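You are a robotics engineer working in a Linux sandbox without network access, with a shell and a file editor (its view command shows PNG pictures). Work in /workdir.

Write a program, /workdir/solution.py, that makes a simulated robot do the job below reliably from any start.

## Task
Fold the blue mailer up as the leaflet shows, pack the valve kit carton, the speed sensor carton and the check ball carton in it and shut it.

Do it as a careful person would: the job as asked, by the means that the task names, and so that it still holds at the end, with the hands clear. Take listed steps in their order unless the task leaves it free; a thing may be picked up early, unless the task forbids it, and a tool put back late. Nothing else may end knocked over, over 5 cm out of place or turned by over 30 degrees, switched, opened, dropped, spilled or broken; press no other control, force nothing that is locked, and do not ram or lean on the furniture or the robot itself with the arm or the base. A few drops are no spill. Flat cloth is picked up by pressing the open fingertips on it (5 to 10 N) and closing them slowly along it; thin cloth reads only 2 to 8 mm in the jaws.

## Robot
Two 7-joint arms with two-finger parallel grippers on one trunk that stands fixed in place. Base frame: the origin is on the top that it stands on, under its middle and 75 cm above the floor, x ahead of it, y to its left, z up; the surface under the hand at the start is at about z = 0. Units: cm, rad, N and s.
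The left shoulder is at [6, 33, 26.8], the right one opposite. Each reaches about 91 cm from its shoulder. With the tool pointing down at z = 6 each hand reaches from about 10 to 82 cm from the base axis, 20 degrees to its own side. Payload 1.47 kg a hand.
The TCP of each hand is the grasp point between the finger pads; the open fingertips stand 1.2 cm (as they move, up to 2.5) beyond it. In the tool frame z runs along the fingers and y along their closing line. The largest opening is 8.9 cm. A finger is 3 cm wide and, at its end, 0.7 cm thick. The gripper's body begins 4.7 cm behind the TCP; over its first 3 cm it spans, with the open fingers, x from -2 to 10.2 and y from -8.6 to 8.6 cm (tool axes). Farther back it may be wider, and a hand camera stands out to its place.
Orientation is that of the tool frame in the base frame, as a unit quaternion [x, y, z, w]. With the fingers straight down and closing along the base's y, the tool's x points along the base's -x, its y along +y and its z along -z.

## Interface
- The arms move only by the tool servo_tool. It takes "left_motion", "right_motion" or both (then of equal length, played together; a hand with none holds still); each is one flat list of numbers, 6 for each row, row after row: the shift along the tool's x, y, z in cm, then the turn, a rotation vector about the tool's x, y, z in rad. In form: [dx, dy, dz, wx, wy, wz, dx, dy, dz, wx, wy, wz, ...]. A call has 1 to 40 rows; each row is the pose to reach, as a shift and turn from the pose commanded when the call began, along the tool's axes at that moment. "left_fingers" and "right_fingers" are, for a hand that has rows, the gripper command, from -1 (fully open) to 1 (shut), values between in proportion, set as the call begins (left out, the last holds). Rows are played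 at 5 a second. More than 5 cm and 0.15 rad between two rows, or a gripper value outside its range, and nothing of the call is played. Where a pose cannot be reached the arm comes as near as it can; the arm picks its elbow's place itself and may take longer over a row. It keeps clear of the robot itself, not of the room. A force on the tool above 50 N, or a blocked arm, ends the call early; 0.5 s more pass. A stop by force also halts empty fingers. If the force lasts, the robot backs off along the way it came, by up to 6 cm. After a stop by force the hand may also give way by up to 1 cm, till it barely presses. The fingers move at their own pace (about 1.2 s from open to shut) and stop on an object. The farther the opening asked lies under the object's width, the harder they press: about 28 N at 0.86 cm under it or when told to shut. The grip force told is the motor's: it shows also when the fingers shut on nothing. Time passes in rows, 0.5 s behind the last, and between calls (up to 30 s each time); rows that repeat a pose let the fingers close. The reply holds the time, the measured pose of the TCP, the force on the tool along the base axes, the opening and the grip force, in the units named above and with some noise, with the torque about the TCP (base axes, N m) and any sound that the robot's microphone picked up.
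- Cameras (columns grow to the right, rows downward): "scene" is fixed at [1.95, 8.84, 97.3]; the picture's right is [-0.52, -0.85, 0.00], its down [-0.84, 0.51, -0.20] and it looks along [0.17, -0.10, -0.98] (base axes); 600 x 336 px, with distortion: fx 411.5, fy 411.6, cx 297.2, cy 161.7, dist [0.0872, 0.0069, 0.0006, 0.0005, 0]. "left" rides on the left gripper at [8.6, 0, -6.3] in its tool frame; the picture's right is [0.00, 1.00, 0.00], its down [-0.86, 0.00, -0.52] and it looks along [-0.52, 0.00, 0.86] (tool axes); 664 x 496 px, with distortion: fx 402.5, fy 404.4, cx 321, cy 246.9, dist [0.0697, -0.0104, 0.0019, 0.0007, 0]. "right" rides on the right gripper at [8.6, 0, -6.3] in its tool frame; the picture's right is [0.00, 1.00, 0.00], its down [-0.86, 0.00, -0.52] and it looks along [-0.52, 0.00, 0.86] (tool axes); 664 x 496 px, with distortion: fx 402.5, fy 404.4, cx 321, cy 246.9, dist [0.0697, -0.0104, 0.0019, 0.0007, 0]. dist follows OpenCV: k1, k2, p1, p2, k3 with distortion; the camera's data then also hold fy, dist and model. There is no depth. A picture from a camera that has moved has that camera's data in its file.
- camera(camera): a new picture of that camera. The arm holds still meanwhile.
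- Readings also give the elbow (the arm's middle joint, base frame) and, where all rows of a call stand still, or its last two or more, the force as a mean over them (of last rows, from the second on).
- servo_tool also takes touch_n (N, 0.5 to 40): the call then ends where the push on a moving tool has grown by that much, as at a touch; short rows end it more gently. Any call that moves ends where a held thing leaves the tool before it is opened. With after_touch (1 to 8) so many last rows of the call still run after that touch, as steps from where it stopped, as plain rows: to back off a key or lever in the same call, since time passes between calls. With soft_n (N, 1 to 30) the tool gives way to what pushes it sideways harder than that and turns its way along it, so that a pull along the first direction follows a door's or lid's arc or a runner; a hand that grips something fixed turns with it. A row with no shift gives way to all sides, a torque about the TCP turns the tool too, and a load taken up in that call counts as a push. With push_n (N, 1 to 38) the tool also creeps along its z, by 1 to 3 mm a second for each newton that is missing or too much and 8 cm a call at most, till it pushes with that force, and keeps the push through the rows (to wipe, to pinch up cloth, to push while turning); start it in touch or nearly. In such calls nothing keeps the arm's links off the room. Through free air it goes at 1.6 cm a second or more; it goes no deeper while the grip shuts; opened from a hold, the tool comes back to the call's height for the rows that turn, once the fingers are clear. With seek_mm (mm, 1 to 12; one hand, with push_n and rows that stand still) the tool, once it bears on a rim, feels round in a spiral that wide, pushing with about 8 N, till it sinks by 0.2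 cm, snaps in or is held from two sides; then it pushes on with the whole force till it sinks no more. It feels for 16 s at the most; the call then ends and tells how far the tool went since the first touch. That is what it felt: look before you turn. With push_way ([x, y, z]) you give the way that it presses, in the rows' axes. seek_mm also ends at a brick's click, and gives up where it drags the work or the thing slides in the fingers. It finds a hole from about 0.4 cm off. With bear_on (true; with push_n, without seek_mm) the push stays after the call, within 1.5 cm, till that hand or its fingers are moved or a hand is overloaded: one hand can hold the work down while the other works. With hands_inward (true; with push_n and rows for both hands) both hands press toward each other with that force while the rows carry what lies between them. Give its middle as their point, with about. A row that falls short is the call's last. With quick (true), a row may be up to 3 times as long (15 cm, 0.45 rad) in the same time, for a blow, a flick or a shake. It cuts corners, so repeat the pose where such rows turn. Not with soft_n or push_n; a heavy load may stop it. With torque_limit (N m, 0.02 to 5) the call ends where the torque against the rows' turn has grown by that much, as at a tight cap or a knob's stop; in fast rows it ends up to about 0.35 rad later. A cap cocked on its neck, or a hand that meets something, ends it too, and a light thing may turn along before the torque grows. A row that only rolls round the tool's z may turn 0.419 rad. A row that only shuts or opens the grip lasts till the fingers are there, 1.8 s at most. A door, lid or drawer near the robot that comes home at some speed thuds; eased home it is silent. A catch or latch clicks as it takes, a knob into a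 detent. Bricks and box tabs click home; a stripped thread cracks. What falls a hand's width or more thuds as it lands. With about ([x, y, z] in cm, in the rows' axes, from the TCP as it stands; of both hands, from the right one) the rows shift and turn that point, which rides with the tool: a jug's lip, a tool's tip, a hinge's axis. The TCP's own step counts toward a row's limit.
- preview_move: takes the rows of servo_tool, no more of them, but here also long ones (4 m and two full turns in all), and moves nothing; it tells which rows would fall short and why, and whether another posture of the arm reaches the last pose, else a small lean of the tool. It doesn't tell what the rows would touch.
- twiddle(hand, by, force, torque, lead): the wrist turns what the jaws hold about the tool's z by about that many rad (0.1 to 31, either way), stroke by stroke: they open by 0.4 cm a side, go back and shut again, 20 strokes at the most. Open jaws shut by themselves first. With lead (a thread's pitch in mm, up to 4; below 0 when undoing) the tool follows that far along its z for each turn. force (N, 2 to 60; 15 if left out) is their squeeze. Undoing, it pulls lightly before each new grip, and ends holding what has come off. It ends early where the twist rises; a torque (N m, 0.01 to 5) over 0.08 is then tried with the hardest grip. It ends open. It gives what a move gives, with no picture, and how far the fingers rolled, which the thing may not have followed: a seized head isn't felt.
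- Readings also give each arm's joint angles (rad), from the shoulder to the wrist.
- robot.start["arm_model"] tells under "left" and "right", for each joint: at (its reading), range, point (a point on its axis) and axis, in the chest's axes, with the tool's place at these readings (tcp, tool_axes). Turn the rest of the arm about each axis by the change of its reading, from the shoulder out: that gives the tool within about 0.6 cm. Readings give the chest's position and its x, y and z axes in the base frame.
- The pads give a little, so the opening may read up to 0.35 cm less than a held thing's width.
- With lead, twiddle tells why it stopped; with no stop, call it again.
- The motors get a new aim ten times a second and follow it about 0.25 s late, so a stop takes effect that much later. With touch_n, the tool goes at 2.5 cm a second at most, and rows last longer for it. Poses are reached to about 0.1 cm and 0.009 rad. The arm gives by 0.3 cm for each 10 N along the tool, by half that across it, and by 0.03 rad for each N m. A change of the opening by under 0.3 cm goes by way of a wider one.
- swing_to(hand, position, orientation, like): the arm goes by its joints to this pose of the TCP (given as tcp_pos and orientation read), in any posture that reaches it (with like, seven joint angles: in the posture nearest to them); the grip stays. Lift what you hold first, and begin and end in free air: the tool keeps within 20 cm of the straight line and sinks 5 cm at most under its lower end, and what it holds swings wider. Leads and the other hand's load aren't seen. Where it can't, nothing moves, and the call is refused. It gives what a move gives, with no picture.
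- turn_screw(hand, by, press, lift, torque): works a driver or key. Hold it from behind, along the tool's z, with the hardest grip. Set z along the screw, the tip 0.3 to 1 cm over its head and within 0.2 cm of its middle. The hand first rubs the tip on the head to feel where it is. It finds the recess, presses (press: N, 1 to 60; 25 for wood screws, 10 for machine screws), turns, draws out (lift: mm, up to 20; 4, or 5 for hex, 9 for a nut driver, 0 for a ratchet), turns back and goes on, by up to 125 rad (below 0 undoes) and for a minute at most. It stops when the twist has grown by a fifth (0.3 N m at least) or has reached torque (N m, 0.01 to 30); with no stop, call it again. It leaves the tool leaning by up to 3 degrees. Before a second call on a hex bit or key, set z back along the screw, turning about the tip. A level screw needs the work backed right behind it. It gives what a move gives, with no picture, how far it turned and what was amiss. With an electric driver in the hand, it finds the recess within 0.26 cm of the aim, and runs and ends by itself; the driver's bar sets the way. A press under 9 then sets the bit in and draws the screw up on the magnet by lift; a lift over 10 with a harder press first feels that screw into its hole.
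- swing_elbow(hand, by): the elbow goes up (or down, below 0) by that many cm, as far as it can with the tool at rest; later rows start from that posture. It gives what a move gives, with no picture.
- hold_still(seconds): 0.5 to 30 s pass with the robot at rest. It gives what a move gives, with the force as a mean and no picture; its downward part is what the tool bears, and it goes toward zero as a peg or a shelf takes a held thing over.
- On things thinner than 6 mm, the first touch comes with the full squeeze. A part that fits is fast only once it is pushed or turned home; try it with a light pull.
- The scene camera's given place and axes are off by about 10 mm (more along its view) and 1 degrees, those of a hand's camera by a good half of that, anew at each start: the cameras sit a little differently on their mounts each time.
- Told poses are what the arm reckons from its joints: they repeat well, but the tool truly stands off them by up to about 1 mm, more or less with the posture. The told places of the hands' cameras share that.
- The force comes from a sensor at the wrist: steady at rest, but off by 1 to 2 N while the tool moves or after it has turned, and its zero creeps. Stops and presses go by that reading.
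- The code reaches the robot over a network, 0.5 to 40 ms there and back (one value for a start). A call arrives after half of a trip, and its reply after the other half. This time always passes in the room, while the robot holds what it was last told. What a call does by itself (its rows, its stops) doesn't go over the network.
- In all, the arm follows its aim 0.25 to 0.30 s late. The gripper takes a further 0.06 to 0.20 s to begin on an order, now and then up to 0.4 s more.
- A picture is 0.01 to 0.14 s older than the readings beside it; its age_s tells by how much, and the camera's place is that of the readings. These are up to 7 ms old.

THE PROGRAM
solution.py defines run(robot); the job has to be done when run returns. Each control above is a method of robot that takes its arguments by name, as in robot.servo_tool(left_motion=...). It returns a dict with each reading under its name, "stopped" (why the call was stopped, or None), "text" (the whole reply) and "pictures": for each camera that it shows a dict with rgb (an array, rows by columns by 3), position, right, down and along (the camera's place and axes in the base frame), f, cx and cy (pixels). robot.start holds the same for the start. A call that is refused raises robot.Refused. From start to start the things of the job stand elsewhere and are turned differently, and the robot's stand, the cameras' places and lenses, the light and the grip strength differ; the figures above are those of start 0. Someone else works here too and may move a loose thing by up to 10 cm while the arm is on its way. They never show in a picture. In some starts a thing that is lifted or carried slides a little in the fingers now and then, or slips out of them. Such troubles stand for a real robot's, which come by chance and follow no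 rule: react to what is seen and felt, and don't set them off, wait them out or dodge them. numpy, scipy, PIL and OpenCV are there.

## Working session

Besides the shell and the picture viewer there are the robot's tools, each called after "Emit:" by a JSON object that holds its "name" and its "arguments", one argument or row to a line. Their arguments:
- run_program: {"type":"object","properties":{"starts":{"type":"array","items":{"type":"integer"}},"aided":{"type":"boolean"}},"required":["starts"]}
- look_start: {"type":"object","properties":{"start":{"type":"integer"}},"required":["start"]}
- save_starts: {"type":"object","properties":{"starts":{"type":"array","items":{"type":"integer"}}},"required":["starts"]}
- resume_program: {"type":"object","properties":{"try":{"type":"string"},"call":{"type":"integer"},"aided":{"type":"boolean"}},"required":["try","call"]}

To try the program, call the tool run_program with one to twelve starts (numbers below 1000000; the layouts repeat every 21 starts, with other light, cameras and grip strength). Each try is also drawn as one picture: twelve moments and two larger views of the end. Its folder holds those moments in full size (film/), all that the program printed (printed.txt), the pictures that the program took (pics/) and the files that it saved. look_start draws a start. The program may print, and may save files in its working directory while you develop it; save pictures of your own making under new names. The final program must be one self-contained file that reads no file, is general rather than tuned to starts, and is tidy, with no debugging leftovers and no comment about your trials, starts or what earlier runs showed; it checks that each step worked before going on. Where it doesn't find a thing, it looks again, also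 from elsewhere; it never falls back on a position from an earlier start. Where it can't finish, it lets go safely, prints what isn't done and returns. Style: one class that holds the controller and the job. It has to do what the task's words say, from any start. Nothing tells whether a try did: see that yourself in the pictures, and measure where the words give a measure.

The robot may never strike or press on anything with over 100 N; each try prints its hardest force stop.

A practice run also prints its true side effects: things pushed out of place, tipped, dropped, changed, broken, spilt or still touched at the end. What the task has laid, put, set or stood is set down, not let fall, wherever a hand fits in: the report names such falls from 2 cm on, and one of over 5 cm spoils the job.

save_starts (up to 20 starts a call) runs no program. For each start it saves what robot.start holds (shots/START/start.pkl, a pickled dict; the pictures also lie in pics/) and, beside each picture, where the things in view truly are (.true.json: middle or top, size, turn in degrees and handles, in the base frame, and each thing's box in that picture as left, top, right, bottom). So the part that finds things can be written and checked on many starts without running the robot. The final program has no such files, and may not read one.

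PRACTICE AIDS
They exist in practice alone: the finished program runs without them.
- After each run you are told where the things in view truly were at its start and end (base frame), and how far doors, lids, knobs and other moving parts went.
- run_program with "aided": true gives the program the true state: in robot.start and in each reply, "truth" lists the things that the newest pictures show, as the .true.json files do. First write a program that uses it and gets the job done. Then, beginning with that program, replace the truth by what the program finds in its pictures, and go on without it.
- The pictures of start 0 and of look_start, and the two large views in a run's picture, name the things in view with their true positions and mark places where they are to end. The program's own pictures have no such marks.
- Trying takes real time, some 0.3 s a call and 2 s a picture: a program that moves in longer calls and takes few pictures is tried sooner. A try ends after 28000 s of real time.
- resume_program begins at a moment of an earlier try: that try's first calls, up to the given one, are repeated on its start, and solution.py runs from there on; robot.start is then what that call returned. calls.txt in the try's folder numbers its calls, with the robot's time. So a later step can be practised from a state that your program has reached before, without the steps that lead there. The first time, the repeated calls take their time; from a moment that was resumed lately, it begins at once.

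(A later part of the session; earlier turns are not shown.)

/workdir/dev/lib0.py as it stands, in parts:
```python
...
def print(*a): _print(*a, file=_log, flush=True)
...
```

View /workdir/tmp/m.png

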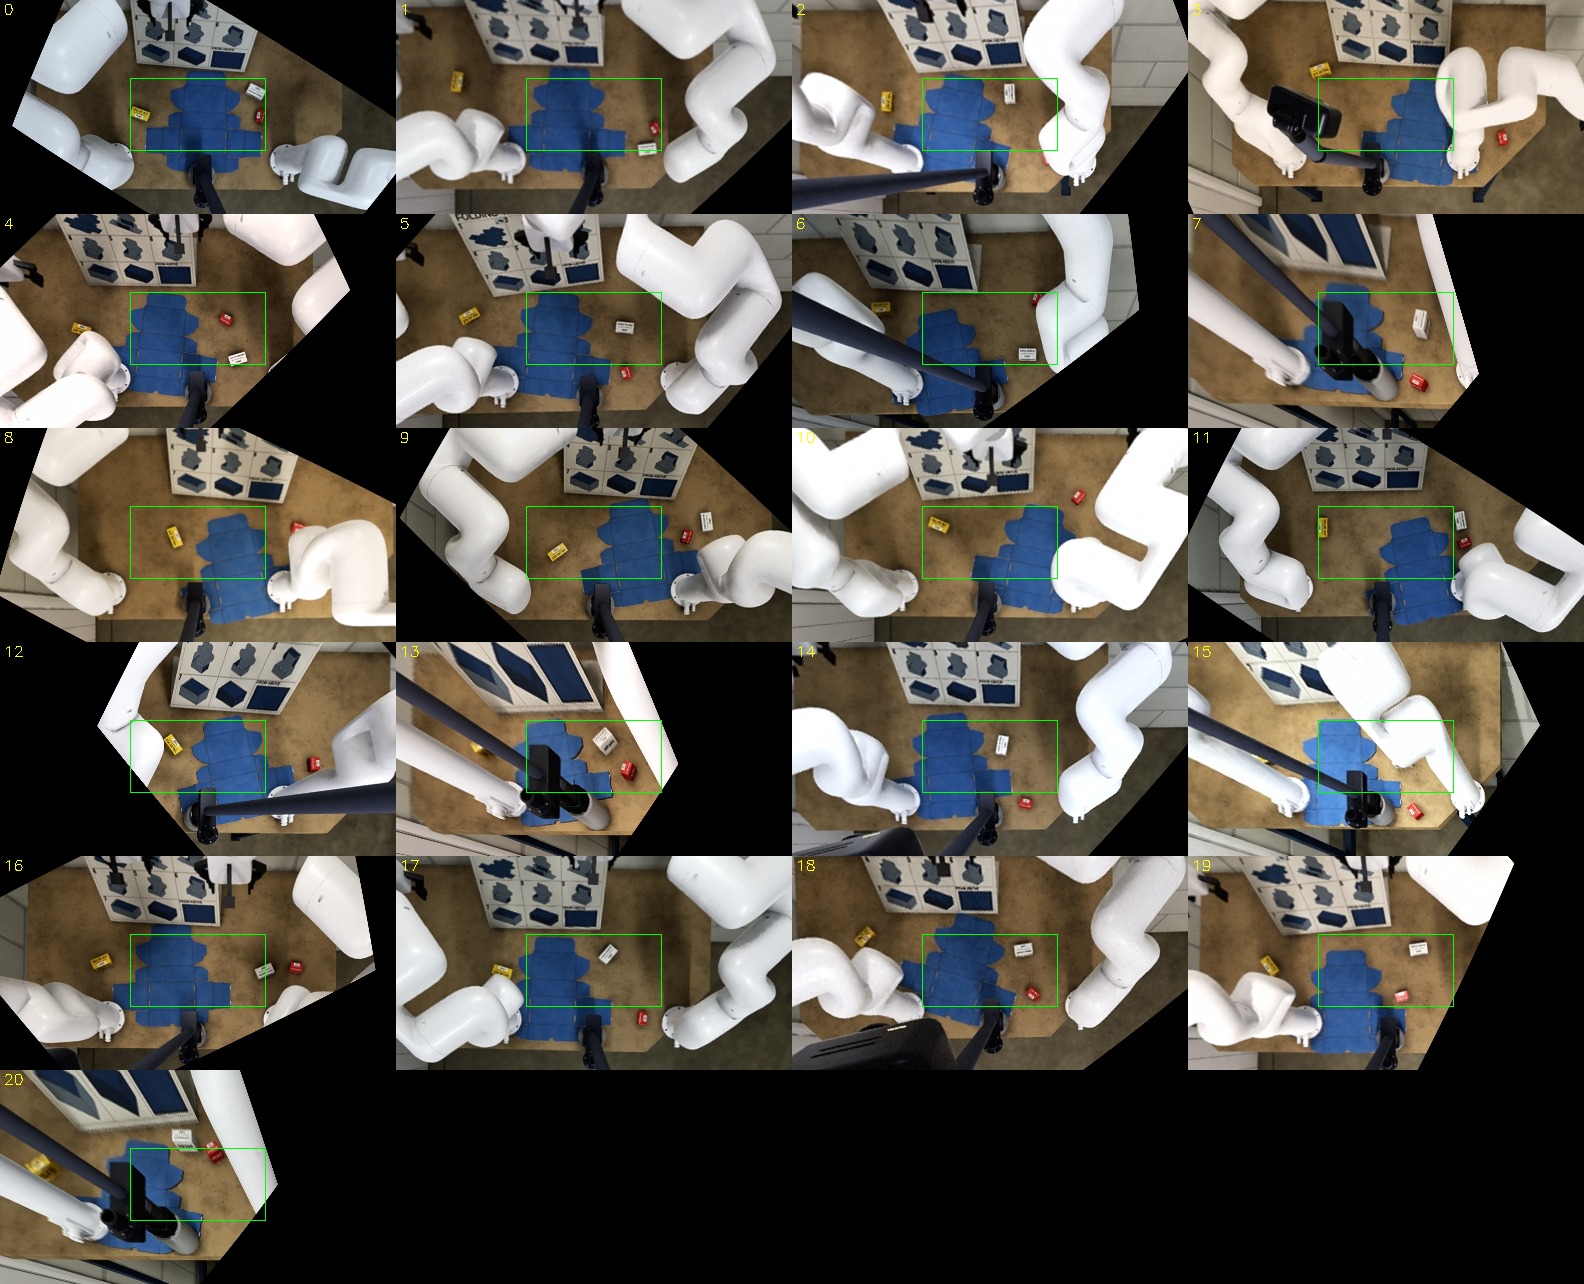

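```bash
cd /workdir; python3 - <<'EOF'
import json,glob,pickle,numpy as np
from scipy.spatial.transform import Rotation as Rot
S=set()
for i in range(40):
    s=pickle.load(open(f'shots/{i}/start.pkl','rb'))
    for c in ('scene','left','right'):
        for t in json.load(open(f'shots/{i}/pics/000_{c}.true.json'))['things']:
            if 'size' in t: S.add((t['name'],tuple(t['size']),tuple(t.get('foot_top_z',()))))
    if i<24: print(i,s['left_tcp_pos'],s['right_tcp_pos'],np.round(s['left_orientation'],1),np.round(s['right_orientation'],1),round(s['pictures']['left']['f']),s['pictures']['left']['rgb'].shape[:2])
for x in sorted(S): print(x)
print(s.keys()); print({k:v for k,v in s['pictures']['left'].items() if k!='rgb'})
EOF
ls runs/066_start0 runs/066_start0/pics | head -30; cat runs/013_start0/log.txt | cut -c1-200 | head -20; for r in runs/0*; do n=$(ls $r/pics/*left.png $r/pics/*right.png 2>/dev/null | grep -v /000_ | wc -l); [ $n -gt 0 ] && echo -n "$(basename $r | cut -c1-3):$n "; done
```

```text
0 [44.85, 11.46, 26.72] [36.3, -28.72, 33.51] [0. 1. 0. 0.] [0. 1. 0. 0.] 402 (496, 664)
1 [40.03, 50.05, 26.4] [46.23, 0.79, 27.59] [-0.  1.  0.  0.] [0. 1. 0. 0.] 402 (496, 664)
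2 [39.35, 50.56, 28.0] [38.95, 4.0, 29.25] [0. 1. 0. 0.] [0. 1. 0. 0.] 402 (496, 664)
3 [46.28, -0.76, 32.45] [6.78, -73.04, 28.79] [0. 1. 0. 0.] [0. 1. 0. 0.] 402 (496, 664)
4 [30.21, 46.6, 29.37] [46.19, 2.81, 23.66] [0. 1. 0. 0.] [0. 1. 0. 0.] 402 (496, 664)
5 [39.95, 50.1, 26.94] [38.67, 6.21, 32.71] [ 0.  1.  0. -0.] [0. 1. 0. 0.] 402 (496, 664)
6 [40.9, 50.9, 34.13] [46.26, 1.98, 27.56] [0. 1. 0. 0.] [ 0.  1. -0.  0.] 402 (496, 664)
7 [35.1, 50.79, 33.16] [46.29, 0.64, 31.43] [0. 1. 0. 0.] [0. 1. 0. 0.] 402 (496, 664)
8 [46.2, -3.34, 29.78] [6.78, -73.06, 30.45] [0. 1. 0. 0.] [0. 1. 0. 0.] 402 (496, 664)
9 [46.16, -2.74, 27.15] [42.51, -47.91, 26.87] [0. 1. 0. 0.] [-0.  1.  0.  0.] 402 (496, 664)
10 [39.04, -3.67, 29.43] [43.38, -44.79, 32.02] [-0.  1. -0.  0.] [0. 1. 0. 0.] 402 (496, 664)
11 [53.48, -1.47, 25.83] [39.65, -45.18, 29.97] [0. 1. 0. 0.] [0. 1. 0. 0.] 402 (496, 664)
12 [45.84, -6.2, 24.54] [6.84, -73.04, 34.18] [ 0.  1. -0.  0.] [0. 1. 0. 0.] 402 (496, 664)
13 [41.54, 47.51, 30.31] [38.69, 6.11, 32.31] [0. 1. 0. 0.] [0. 1. 0. 0.] 402 (496, 664)
14 [43.15, 47.36, 24.5] [46.26, 2.19, 29.81] [0. 1. 0. 0.] [0. 1. 0. 0.] 402 (496, 664)
15 [45.8, 48.38, 32.96] [46.24, 1.35, 34.06] [ 0.  1.  0. -0.] [0. 1. 0. 0.] 402 (496, 664)
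16 [44.33, 13.21, 28.64] [36.2, -14.94, 33.24] [0. 1. 0. 0.] [0. 1. 0. 0.] 402 (496, 664)
17 [36.63, 52.73, 32.45] [46.2, 3.14, 31.89] [0. 1. 0. 0.] [0. 1. 0. 0.] 402 (496, 664)
18 [41.92, 45.12, 34.07] [38.57, 6.86, 32.71] [0. 1. 0. 0.] [0. 1. 0. 0.] 402 (496, 664)
19 [41.77, 51.09, 24.43] [46.27, 1.87, 28.22] [0. 1. 0. 0.] [0. 1. 0. 0.] 402 (496, 664)
20 [43.65, 46.96, 26.54] [46.21, 2.45, 31.2] [ 0.  1. -0.  0.] [0. 1. 0. 0.] 402 (496, 664)
21 [45.65, 7.69, 26.2] [38.8, -25.22, 29.37] [0. 1. 0. 0.] [0. 1. 0. 0.] 402 (496, 664)
22 [43.33, 50.08, 28.43] [48.98, -3.8, 33.82] [0. 1. 0. 0.] [0. 1. 0. 0.] 402 (496, 664)
23 [41.12, 49.18, 28.76] [38.93, 4.19, 31.51] [0. 1. 0. 0.] [ 0.  1.  0. -0.] 402 (496, 664)
('blue mailer', (18.6, 10.8, 0.3), (0.0, 0.3))
('blue mailer inside', (14.2, 8.1), ())
('check ball carton', (4.8, 3.4, 1.6), (0.0, 1.6))
('leaflet', (42.0, 19.3, 26.5), (0.0, 26.5))
('speed sensor carton', (6.6, 3.8, 1.8), (0.0, 1.8))
('valve kit carton', (7.2, 3.6, 1.7), (0.0, 1.7))
dict_keys(['stopped', 'text', 't', 'left_tcp_pos', 'left_orientation', 'left_ft_force', 'left_moment', 'left_finger_gap', 'left_finger_force', 'left_joint angles', 'left_elbow', 'right_tcp_pos', 'right_orientation', 'right_ft_force', 'right_moment', 'right_finger_gap', 'right_finger_force', 'right_joint angles', 'right_elbow', 'chest position', 'chest axes', 'pictures', 'arm_model'])
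{'position': array([32.99, 48.77, 32.54]), 'right': array([ 9.e-04,  1.e+00, -4.e-04]), 'down': array([ 8.559e-01, -6.000e-04,  5.172e-01]), 'along': array([ 5.172e-01, -8.000e-04, -8.559e-01]), 'f': 402.5, 'cx': 321.0, 'cy': 246.9, 'fy': 404.4, 'dist': array([ 0.0697, -0.0104,  0.0019,  0.0007,  0.    ]), 'model': 'radial', 'age_s': 0.04}
runs/066_start0:
calls.txt
film
film.png
log.txt
pics
printed.txt
solution.py

runs/066_start0/pics:
309_scene.json
309_scene.png
310_scene.json
310_scene.png
311_left.json
311_left.png
324_right.json
324_right.png
335_right.json
335_right.png
346_scene.json
346_scene.png
350_scene.json
350_scene.png
353_scene.json
353_scene.png
355_scene.json
355_scene.png
357_scene.json
357_scene.png
1  l tip [16.23 23.43 27.59] err [-0.06 -0.    0.01] F [0.19 0.21 0.  ] gap 0.0 
2  r tip [ 17.6  -20.53  27.43] err [-0.05  0.03 -0.09] F [-0.2   0.09  0.  ] gap 0.93 
3 swing left [-0.02  0.05 -0.02] None [0.316, -0.759, 0.082, 2.522, 0.059, 1.379, 0.368]
4 swing right [ 0.01  0.01 -0.03] None [0.321, -0.759, 0.082, 2.52, 0.054, 1.379, 0.374]
5  l tip [ 9.88 25.09  0.83] err [ 0.05  0.06 -0.01] F [ 0.51 -0.28  1.  ] gap 6.53 
6  l tip [ 9.9  25.09  0.37] err [ 0.07  0.06 -0.01] F [ 0.11 -0.3   1.2 ] gap 3.6 
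7  l tip [19.07 34.51  0.49] err [ 0.13 -0.02  0.06] F [ 0.22 -0.59  0.7 ] gap 3.6 
8  l tip [19.06 34.51  0.94] err [ 0.12 -0.02  0.05] F [ 0.42 -0.59  1.4 ] gap 6.53 
9  l tip [18.99 34.48 16.94] err [ 0.05 -0.04  0.05] F [ 0.42 -0.59  1.  ] gap 6.53 
10  r tip [ 20.14 -19.31   0.83] err [ 0.02  0.04 -0.  ] F [ 0.01 -0.2  -0.2 ] gap 6.47 
11  r tip [ 20.12 -19.33   0.39] err [-0.    0.02 -0.01] F [ 0.01 -0.4  -0.3 ] gap 3.8 
12  r tip [ 25.9  -28.19   0.39] err [-0.02  0.09 -0.06] F [-0.1 -0.1 -0.2] gap 3.8 
13  r tip [ 25.89 -28.2    0.91] err [-0.03  0.08  0.02] F [ 0.2  -0.09 -0.4 ] gap 6.53 
14  r tip [ 25.91 -28.2   16.96] err [-0.01  0.08  0.07] F [-0.1 -0.1 -0.4] gap 6.53 
15  r tip [ 10.69 -21.6    0.86] err [-0.1   0.06  0.02] F [-0.3  -0.11 -0.3 ] gap 6.53 
16  r tip [ 10.76 -21.59   0.39] err [-0.04  0.06  0.03] F [-0.   0.1 -0.3] gap 3.4 
17  r tip [ 18.1  -33.45   0.41] err [0.03 0.08 0.  ] F [ 0.02 -0.6   0.7 ] gap 3.4 
18  r tip [ 18.1  -33.45   0.88] err [ 0.03  0.08 -0.01] F [ 0.  -0.1 -0.4] gap 6.53 
19  r tip [ 18.09 -33.48  16.85] err [ 0.01  0.05 -0.04] F [ 0.2  -0.09 -0.5 ] gap 6.53 
 [20 scene] [13.0, -0.9, 0.2] -92.0 0 {}
004:9 005:2 006:2 007:2 008:1 009:1 011:2 022:24 043:1 044:2 045:5 048:1 049:6 050:4 051:5 052:3 053:5 055:3 056:4 057:2 058:4 059:3 060:4 061:4 062:1 063:6 064:1 065:7 066:6 
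```

```bash
cd /workdir; python3 - <<'EOF'
import glob
from PIL import Image
fs=[]
for r,k in (('004',0),('004',3),('043',-1),('048',-1),('056',0),('057',-1),('058',0),('066',1),('066',-2)):
    g=sorted(f for f in glob.glob(f'runs/{r}*/pics/*.png') if 'scene' not in f and '/000_' not in f); fs.append(g[k])
out=Image.new('RGB',(3*531,3*397))
for k,f in enumerate(fs): out.paste(Image.open(f).resize((531,397),Image.LANCZOS),(531*(k%3),397*(k//3)))
out.save('tmp/m2.png'); print(fs)
EOF
```

```text
['runs/004_start0/pics/003_left.png', 'runs/004_start0/pics/010_left.png', 'runs/043_start0/pics/148_left.png', 'runs/048_start0/pics/189_right.png', 'runs/056_start0/pics/193_right.png', 'runs/057_start0/pics/249_right.png', 'runs/058_start0/pics/266_left.png', 'runs/066_start0/pics/324_right.png', 'runs/066_start0/pics/378_right.png']
```

View /workdir/tmp/m2.png

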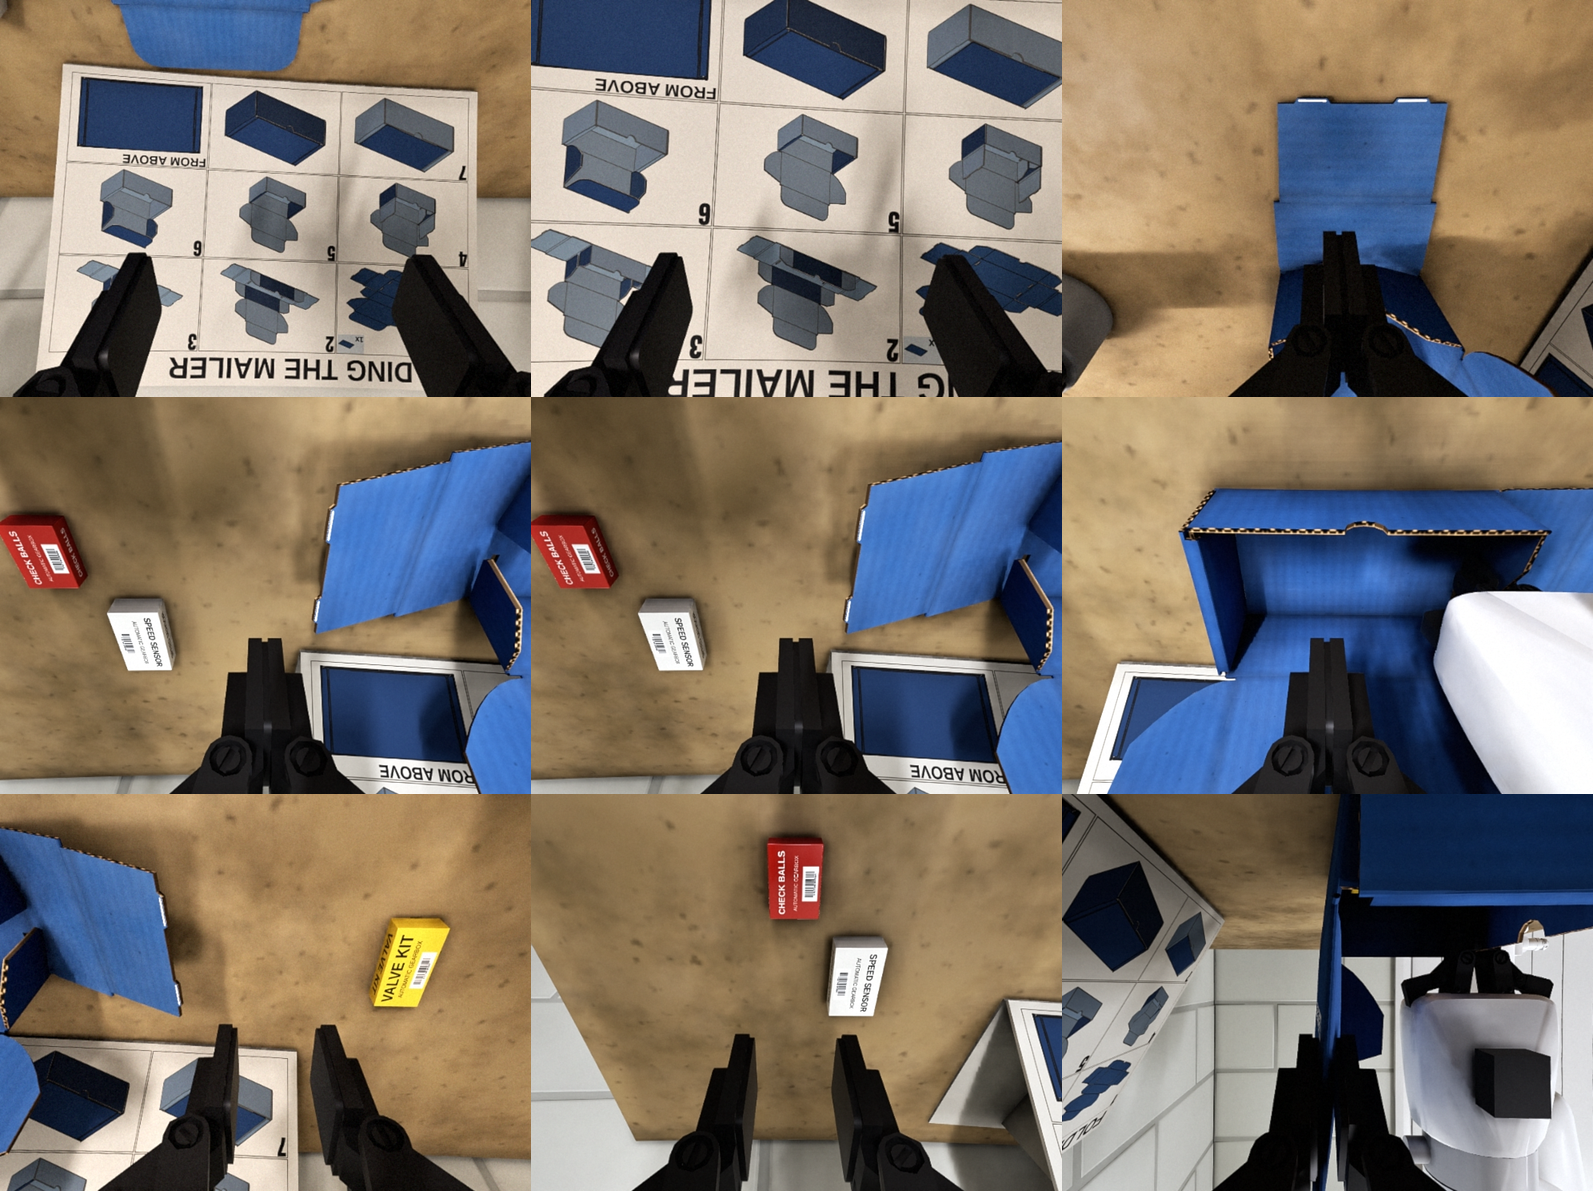

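```bash
cd /workdir; for r in 038 041 048 056 058 066; do echo "=== $r"; cat runs/${r}_*/log.txt | grep -v '^   J' | sed 's/ err \[[^]]*\]//; s/  */ /g' | cut -c1-150; done
```

```text
=== 038
 [1 scene] [9.0, 4.9, 0.2] -90.0 0 
4 press r tip [15.6 -5.92 0.22] F [-1.67 -9.39 26.4 ] gap 8.53 
7 push l tip [23.26 3.65 0.33] F [9.02 2.73 0.1 ] gap 8.93 
8 bite l tip [22.97 3.72 1.51] F [11.44 4.81 -1. ] gap 8.93 
 [9 scene] [8.8, 4.8, 0.2] -89.0 0 flap 13
10 bite l tip [22.21 3.39 3.52] F [11.11 4.75 3. ] gap 8.93 
 [11 scene] [8.8, 4.8, 0.2] -89.0 0 flap 35
 [13 scene] [8.8, 4.8, 0.2] -89.0 0 flap 12
14 bite2 l tip [18.43 3.24 4.26] F [6.91 0.44 2.6 ] gap 8.93 
 [15 scene] [8.8, 4.8, 0.2] -89.0 0 flap 83
17 pinch l tip [22.15 3.26 1.66] F [ 0.55 -2.21 6.2 ] gap 0.35 
 [18 scene] [8.7, 4.7, 0.2] -88.0 0 flap 88
 [22 scene] [16.1, 4.1, 0.2] -90.0 0 flap 89
26 press r tip [ 2.96 -20.39 0.31] F [-3.8 -3.2 15.2] gap 0.0 
27 arc l tip [16.83 3.47 14.28] F [-1.3 -0.9 -1. ] gap 0.28 
 [28 scene] [16.2, 4.3, 0.4] -90.0 0 flap 41, Rinner 2, Router -2, lid 3, back 45
 [31 scene] [24.9, 0.2, 0.3] -90.0 1 Router -0
34 press r tip [-8.39 -5.95 0.27] F [-2.2 -5.5 15.5] gap 0.0 
35 front l tip [ 0.66 3.71 27.86] F [ 0.3 -3.5 -4.8] gap 0.33 
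 [36 scene] [22.3, 0.6, 4.9] -89.0 59 flap 9, front 57, lid -1, back 30
37 front l tip [10.5 3.57 22.93] F [ 0.25 -3. -0.4 ] gap 0.33 
 [38 scene] [24.4, 0.8, 2.6] -88.0 27 flap 12, front 26, lid 1, back 50
40 front l tip [16.84 3.59 14.15] F [0.01 0.2 0. ] gap 0.28 
 [41 scene] [24.5, 1.2, 0.2] -88.0 0 flap 41, lid 2, back 46
44 press r tip [ 1.58 -20.34 0.25] F [-3.6 -5.17 21.2 ] gap 4.15 
45 arc l tip [13.94 3.6 16.23] F [-1.07 -1.86 -1.3 ] gap 0.33 
 [46 scene] [24.4, 1.3, 0.3] -87.0 0 flap 29, Router -3, back 57
 [49 scene] [24.4, 1.3, 0.2] -87.0 0 Router -1, flap 5
=== 041
 [1 scene] [24.4, 1.3, 0.2] -87.0 0 flap 5, back 56, front 26
6 press r tip [ 0.1 -20.27 0.21] F [-3.31 -7.06 25.3 ] gap 8.53 
8 plough l tip [-2.84 -5.01 4.28] F [-1.82 -0.42 2.1 ] gap 0.0 
 [9 scene] [24.8, 1.3, 0.2] -88.0 0 front 134
10 press l tip [-1.44 -5.02 2.2 ] F [-4.19 0.52 5.8 ] gap 0.0 stopped in row 31 (left hand): the force on the tool changed by as muc
 [11 scene] [25.1, 1.4, 0.2] -89.0 0 Rfront ear -71, front 160, Lfront ear -71
 [14 scene] [25.1, 1.4, 0.2] -89.0 0 front 90, Rfront ear -34, Lfront ear -34
16 push l tip [ 2.03 -5.01 4.24] F [ 2.2 -0.24 0.9 ] gap 0.0 
 [17 scene] [25.0, 1.4, 0.2] -89.0 0 back 135
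18 press l tip [ 1.17 -5.17 3.06] F [1.85 1.96 6.3 ] gap 0.0 stopped in row 30 (left hand): the force on the tool changed by as muc
 [19 scene] [24.9, 1.4, 0.2] -88.0 0 back 149, Rback ear -32, front 85, Lback ear -32
 [22 scene] [24.9, 1.4, 0.2] -88.0 0 Rback ear -13, back 84, Lback ear -13
27 pinch r tip [-5.68 -5.04 2.46] F [ 0.1 -0.1 0.2] gap 0.28 
 [28 scene] [24.6, 1.4, 0.2] -88.0 0 front 90
=== 048
 [1 scene] [24.9, 1.4, 0.2] -88.0 0 Rback ear -13, Rfront ear -34, front 85, back 84, flap 4, Lback ear -13
 [4 scene] [24.9, 1.4, 0.2] -88.0 0 Rback ear -13, Rfront ear -34, back 84, front 85, flap 4, Lback ear -13
 [5 scene] [24.9, 1.4, 0.2] -88.0 0 Rback ear -13, Rfront ear -34, back 84, front 85, flap 4, Lback ear -13
 [6 scene] [24.9, 1.4, 0.2] -88.0 0 Rback ear -13, Rfront ear -34, back 84, front 85, flap 4, Lback ear -13
9 pinch r tip [-5.55 -6.31 2.55] F [0.41 0.39 0.3 ] gap 0.28 
 [10 scene] [24.8, 1.3, 0.2] -89.0 0 front 90, Lfront ear -34
 [12 scene] [25.0, -4.9, 0.2] -90.0 0 back 82
14 ear l tip [2.94 6.52 1.85] F [-0.5 0.1 0.2] gap 0.0 
 [15 scene] [25.1, -4.9, 0.2] -90.0 0 Lback ear 146, back 78
 [18 scene] [25.0, -4.9, 0.2] -90.0 0 Lback ear 74
20 ear l tip [-2.61 6.87 3.23] F [ 1.01 0.89 -0.3 ] gap 0.0 
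 [21 scene] [25.0, -4.9, 0.2] -89.0 0 Lfront ear 154
 [24 scene] [25.0, -4.9, 0.2] -90.0 0 Lfront ear 78
 [28 scene] [25.0, -4.9, 0.2] -90.0 0 
31 pinch l tip [-5.44 6.34 2.49] F [ 0.3 -0. 0.1] gap 0.28 
 [32 scene] [24.9, -4.9, 0.2] -90.0 0 
 [34 scene] [25.0, 5.0, 0.2] -90.0 0 
36 ear r tip [ 2.9 -6.52 1.82] F [-0.4 0. 0.5] gap 0.0 
 [37 scene] [25.1, 5.0, 0.2] -89.0 0 Rback ear 146
 [40 scene] [25.0, 5.0, 0.2] -90.0 0 Rback ear 74
42 ear r tip [-2.65 -6.84 3.29] F [ 1.1 -0.6 0.4] gap 0.0 
 [43 scene] [25.0, 4.9, 0.2] -90.0 0 Rfront ear 155
 [46 scene] [25.0, 5.0, 0.2] -90.0 0 Rfront ear 79
49 roll l tip [-1.36 -4.73 15.29] F [-0.9 0.2 3.5] gap 0.28 
 [50 scene] [29.1, -0.4, 8.5] -89.0 64 back 75, Rfront ear 87, Router 64, Rback ear 80
51 roll l tip [-1.34 6.34 2.53] F [-0.3 0.1 1.5] gap 0.28 
 [52 scene] [29.1, 4.9, 0.2] -90.0 0 Rfront ear 80, Rback ear 73, Router 21
 [54 scene] [29.0, 4.9, 0.2] -90.0 0 
 [57 scene] [29.0, 4.9, 0.2] -91.0 0 
58 swing right [-0.03 -0.02 -0.06] None [0.721, -0.766, -0.18, 2.939, -0.237, 0.887, -2.402]
 [59 right] [29.0, 4.9, 0.2] -91.0 0 
=== 056
 [1 scene] [29.0, 4.9, 0.2] -91.0 0 Lfront ear 78, front 90, Lback ear 74, back 74, Rfront ear 81
2 pitch l tip [-6.1 6.35 2.45] F [ 0.3 -0.1 0.5] gap 0.28 
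 [3 scene] [28.9, 4.9, 0.2] -90.0 0 front 76, Rfront ear 79
7 swing left [-0.04 0.04 -0.05] None [0.812, -0.599, -0.052, 2.85, -0.138, 0.817, -2.288]
 [8 scene] [28.9, 4.9, 0.2] -90.0 0 flap 4, Router 21
11 pinch l tip [0.45 8.95 2. ] F [-0.3 -0.1 0.9] gap 0.33 
 [12 scene] [29.3, 4.7, 0.2] -89.0 0 Lback ear 88, Lfront ear 87
14 up r tip [ 0.01 -13.05 11.84] F [ 0.28 -0.71 0.6 ] gap 5.8 
 [15 scene] [29.0, 5.0, 0.2] -90.0 0 Lback ear 91, Lfront ear 90, Rinner 6, Rwall top 7, Router 86, Rback ear 88
16 down l tip [0.36 8.89 1.99] F [-2.21 2.08 8. ] gap 0.33 
 [17 scene] [29.0, 5.0, 0.2] -90.0 0 
18 down l tip [0.36 8.87 1.98] F [-4.81 1.77 12.6 ] gap 0.33 
 [19 scene] [29.0, 5.0, 0.2] -90.0 0 
20 down l tip [0.4 8.88 1.66] F [-2.81 1.88 11.8 ] gap 0.33 
 [21 scene] [29.0, 5.0, 0.2] -90.0 0 back 77, front 80
22 down l tip [0.43 8.91 1.32] F [-2.01 1.79 9.8 ] gap 0.33 
 [23 scene] [29.0, 5.0, 0.2] -90.0 0 back 81, front 84
24 down l tip [0.42 8.88 1.03] F [-0.62 2.2 8.9 ] gap 0.33 
 [25 scene] [29.0, 5.0, 0.2] -90.0 0 back 84, front 87, Rfront ear 89
26 over r tip [ 0.02 -7.75 7.2 ] F [0.3 0.4 2.2] gap 5.85 
 [27 scene] [29.0, 5.0, 0.2] -90.0 0 Rwall top 74, Rinner 12, Router 90, Rback ear 90
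28 down r tip [ 0.08 -7.17 4.67] F [0.4 0. 3. ] gap 5.85 
 [29 scene] [29.0, 4.9, 0.2] -90.0 0 Rwall top 96, Rinner 18
 [30 right] [29.0, 4.9, 0.2] -90.0 0 
 [33 scene] [29.0, 4.9, 0.2] -91.0 0 Rinner 22
37 down r tip [ 0.02 -8.98 1.17] F [0.48 2.6 0.4 ] gap 4.33 
 [38 scene] [29.0, 4.8, 0.2] -90.0 0 Rinner 62, Rwall top 98
 [39 right] [29.0, 4.8, 0.2] -90.0 0 
41 shut r tip [ 0.03 -9.03 1.27] F [-0. 0.7 4. ] gap 0.93 
 [42 scene] [29.1, 4.7, 0.2] -90.0 0 Rinner 107, Rwall top 73, Lback ear 89, Lfront ear 88
 [43 right] [29.1, 4.7, 0.2] -90.0 0 
 [45 scene] [29.1, 4.8, 0.2] -90.0 0 Rinner 100, Rwall top 80
=== 058
 [1 scene] [29.0, 4.9, 0.2] -90.0 0 Lback ear 90, Lfront ear 89, Rwall top 82, Rinner 97, Router 90, Rfront ear 90, back 85, front 88
5 pinch r tip [ 0.01 -9.07 2.96] F [-0.3 0.7 0. ] gap 0.95 
 [8 scene] [29.1, 4.8, 0.2] -90.0 0 Lback ear 74, Lfront ear 78, flap 4
 [11 scene] [29.0, -5.0, 0.2] -90.0 0 
12 roll r tip [-0.05 3.86 17.77] F [-0.4 0.5 2.7] gap 0.95 
 [13 scene] [28.9, 0.5, 8.5] -90.0 63 Lfront ear 86, Lback ear 85, Louter 63
14 roll r tip [-0. -9.03 2.97] F [ 0. 0.1 -0.1] gap 0.95 
 [15 scene] [29.0, -5.0, 0.2] -90.0 0 Lfront ear 78, Lback ear 73, Louter 26
 [17 left] [29.0, -5.0, 0.2] -90.0 0 
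19 up l tip [ 0.01 13.04 11.78] F [ 0.1 0.9 -0.9] gap 5.8 
 [20 scene] [29.0, -5.0, 0.2] -90.0 0 Linner 6, Lwall top 6, Louter 88, Lfront ear 89
21 over l tip [0.03 7.81 7.21] F [0.7 1.1 1.2] gap 5.8 
 [22 scene] [29.0, -5.0, 0.2] -90.0 0 Lwall top 74, Linner 12, Louter 90, Lback ear 90
23 down l tip [0.03 7.17 4.6 ] F [-0.6 0.2 1.4] gap 5.8 
 [24 scene] [29.0, -5.0, 0.2] -90.0 0 Lwall top 92, Linner 23
 [25 left] [29.0, -5.0, 0.2] -90.0 0 Rback ear 90
 [28 scene] [29.0, -5.0, 0.2] -90.0 0 Linner 28
32 down l tip [0.01 8.97 1.26] F [-0.2 -1.2 0. ] gap 4.33 
 [33 scene] [29.0, -5.0, 0.2] -90.0 0 Linner 68
 [34 left] [29.0, -5.0, 0.2] -90.0 0 
36 shut l tip [0.08 8.99 1.47] F [-0.4 -0.5 3.6] gap 0.93 
 [37 scene] [29.1, -5.0, 0.2] -90.0 0 Linner 109, Lwall top 71
 [38 left] [29.1, -5.0, 0.2] -90.0 0 
 [40 scene] [29.0, -5.0, 0.2] -90.0 0 Linner 103, Lwall top 76
44 press l tip [0.06 8.76 6.83] F [-0.9 -0.51 1.8 ] gap 0.0 stopped in row 7 (left hand): the force on the tool changed by as much
 > heard: click, click
 [46 scene] [29.0, -5.0, 0.2] -90.0 0 Lwall top 82, Linner 98
=== 066
 [1 scene] [25.0, 0.1, 0.2] -90.0 0 Lwall top 82, Louter 90, Linner 98, Rwall top 83, flap 4, Router 90, Rinner 97, back 85
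 [2 left] [25.0, 0.1, 0.2] -90.0 0 
5 carry l tip [0.31 2.76 1.24] F [ 0.1 -0.2 -0.5] gap 3.6 
6 set l tip [0.3 2.76 0.68] F [-0.3 -0.2 0.4] gap 3.6 stopped in row 4 (left hand): the force on the tool changed by as much
13 swing left [-0.01 -0.01 -0.01] None [0.436, -0.628, 0.04, 2.724, 0.028, 1.045, 2.023]
 [14 right] [25.0, 0.1, 0.2] -90.0 0 front 87
17 carry r tip [ 0.35 -2.51 1.16] F [-0.1 -0.2 -0.5] gap 3.8 
18 set r tip [ 0.33 -2.53 0.62] F [-0.2 -0. 0.5] gap 3.8 stopped in row 4 (right hand): the force on the tool changed by as muc
 [25 right] [25.0, 0.1, 0.2] -90.0 0 
28 carry r tip [0.49 0.05 1.39] F [1.1 0.3 2.3] gap 3.4 
29 set r tip [0.46 0.03 1.39] F [-0.4 -0. 1. ] gap 3.4 stopped in row 2 (right hand): the force on the tool changed by as muc
34 swing right [-0.05 0.01 -0.05] None [0.726, -0.784, -0.021, 2.812, -0.016, 1.11, 2.288]
 [35 scene] [25.0, 0.1, 0.2] -90.0 0 
[[25.4, 4.9, 1.2], [25.4, -4.9, 1.2], [25.4, 0.0, 1.1]]
38 pinch r tip [-5.43 -6.32 2.57] F [1.1 0.5 0.6] gap 0.28 
 [39 scene] [25.0, 0.1, 0.2] -90.0 1 front 89
41 wing l tip [ 5.26 9.19 12.03] F [1.3 1.5 1.1] gap 5.08 
 [42 scene] [25.0, -0.1, 0.2] -91.0 0 Lwing 80, lid 2
43 wing l tip [ 6.27 5.56 12. ] F [-0.01 0.6 0.7 ] gap 5.05 
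 [44 scene] [25.0, 0.0, 0.2] -91.0 0 Lwing 141, lid -1
45 pinch l tip [ 6.25 5.53 12.06] F [-1.6 0.08 1.9 ] gap 0.75 
 [46 scene] [25.0, 0.0, 0.2] -90.0 0 Lwing 172, lid 3
 [47 left] [25.0, 0.0, 0.2] -90.0 0 Rback ear 89, Lback ear 89
 [52 scene] [25.0, 0.0, 0.2] -90.0 0 lid -1, Lwing 91
58 pinch l tip [-5.48 6.32 2.5 ] F [ 0.1 -0.3 1.2] gap 0.28 
 [59 scene] [24.9, 0.0, 0.2] -91.0 0 
61 wing r tip [ 5.42 -9.23 12.06] F [ 1.32 -1.99 -0.4 ] gap 5.08 
 [62 scene] [25.0, 0.2, 0.2] -90.0 0 Rwing 78, lid 2
63 wing r tip [ 6.36 -5.58 12. ] F [-0.2 -0.5 -0.4] gap 5.0 
 [64 scene] [25.0, 0.1, 0.2] -90.0 0 Rwing 142, lid -1
65 pinch r tip [ 6.27 -5.56 12. ] F [-2.3 -0.7 1.1] gap 0.75 
 [66 scene] [25.0, 0.0, 0.2] -90.0 0 Rwing 172, lid 4
 [67 right] [25.0, 0.0, 0.2] -90.0 0 
71 flap l tip [ 5. -0.05 16.2 ] F [0.1 0.9 4.8] gap 4.67 
 [72 scene] [25.4, 0.2, 0.2] -92.0 0 flap 100, lid 5
 [77 scene] [25.4, 0.2, 0.2] -92.0 0 lid 9, Rwing 103
79 lid l tip [-0.78 -0.1 12.57] F [ 0.14 -1.1 5.8 ] gap 4.75 
 [80 scene] [25.4, 0.2, 0.2] -92.0 0 flap 102, lid 32, back 91
81 lid l tip [-1.67 -0.12 9.37] F [ 0.14 -1.4 3.7 ] gap 5.85 
 [82 scene] [25.5, 0.1, 0.2] -92.0 0 flap 107, lid 50
83 lid l tip [-2.01 -0.08 8.21] F [ 0.58 -2.48 2.9 ] gap 5.85 
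 [84 scene] [25.5, 0.1, 0.2] -92.0 0 lid 59
[20.1, 0.3, 3.3] [26.2, 0.1, 9.1]
85 lid l tip [-2.25 -0.03 8.3 ] F [ 0.33 -0.99 1.9 ] gap 5.72 stopped in row 1 (left hand): the held thing left the tool; the comman
86 lid l tip [-2.23 -0.06 8.27] F [ 0.8 -0.08 4.7 ] gap 5.75 
 [87 scene] [25.5, 0.1, 0.2] -92.0 0 lid 61
88 lid l tip [-2.44 -0.05 8.12] F [ 0.33 -0.89 5.7 ] gap 5.75 
 [89 scene] [25.5, 0.1, 0.2] -92.0 0 flap 105, lid 67
90 lid l tip [-2.68 -0.12 7.71] F [-0.26 -1.31 4. ] gap 5.72 
 [91 scene] [25.5, 0.1, 0.2] -92.0 0 lid 76, flap 101
92 lid l tip [-2.78 -0.07 7.55] F [0.19 0.31 4. ] gap 5.72 
 [93 scene] [25.5, 0.1, 0.2] -92.0 0 lid 83, flap 96
94 home l tip [-2.47 -0.09 6.59] F [-1.19 -0.24 2.3 ] gap 5.75 stopped in row 8 (left hand): the force on the tool changed by as much
 [95 scene] [25.5, 0.1, 0.2] -92.0 0 lid 91, flap 88
 [97 scene] [25.2, 0.2, 0.2] -92.0 0 
 [99 left] [25.2, 0.2, 0.2] -92.0 0 Rfront ear 90
 [100 scene] [25.2, 0.2, 0.2] -92.0 0 
```

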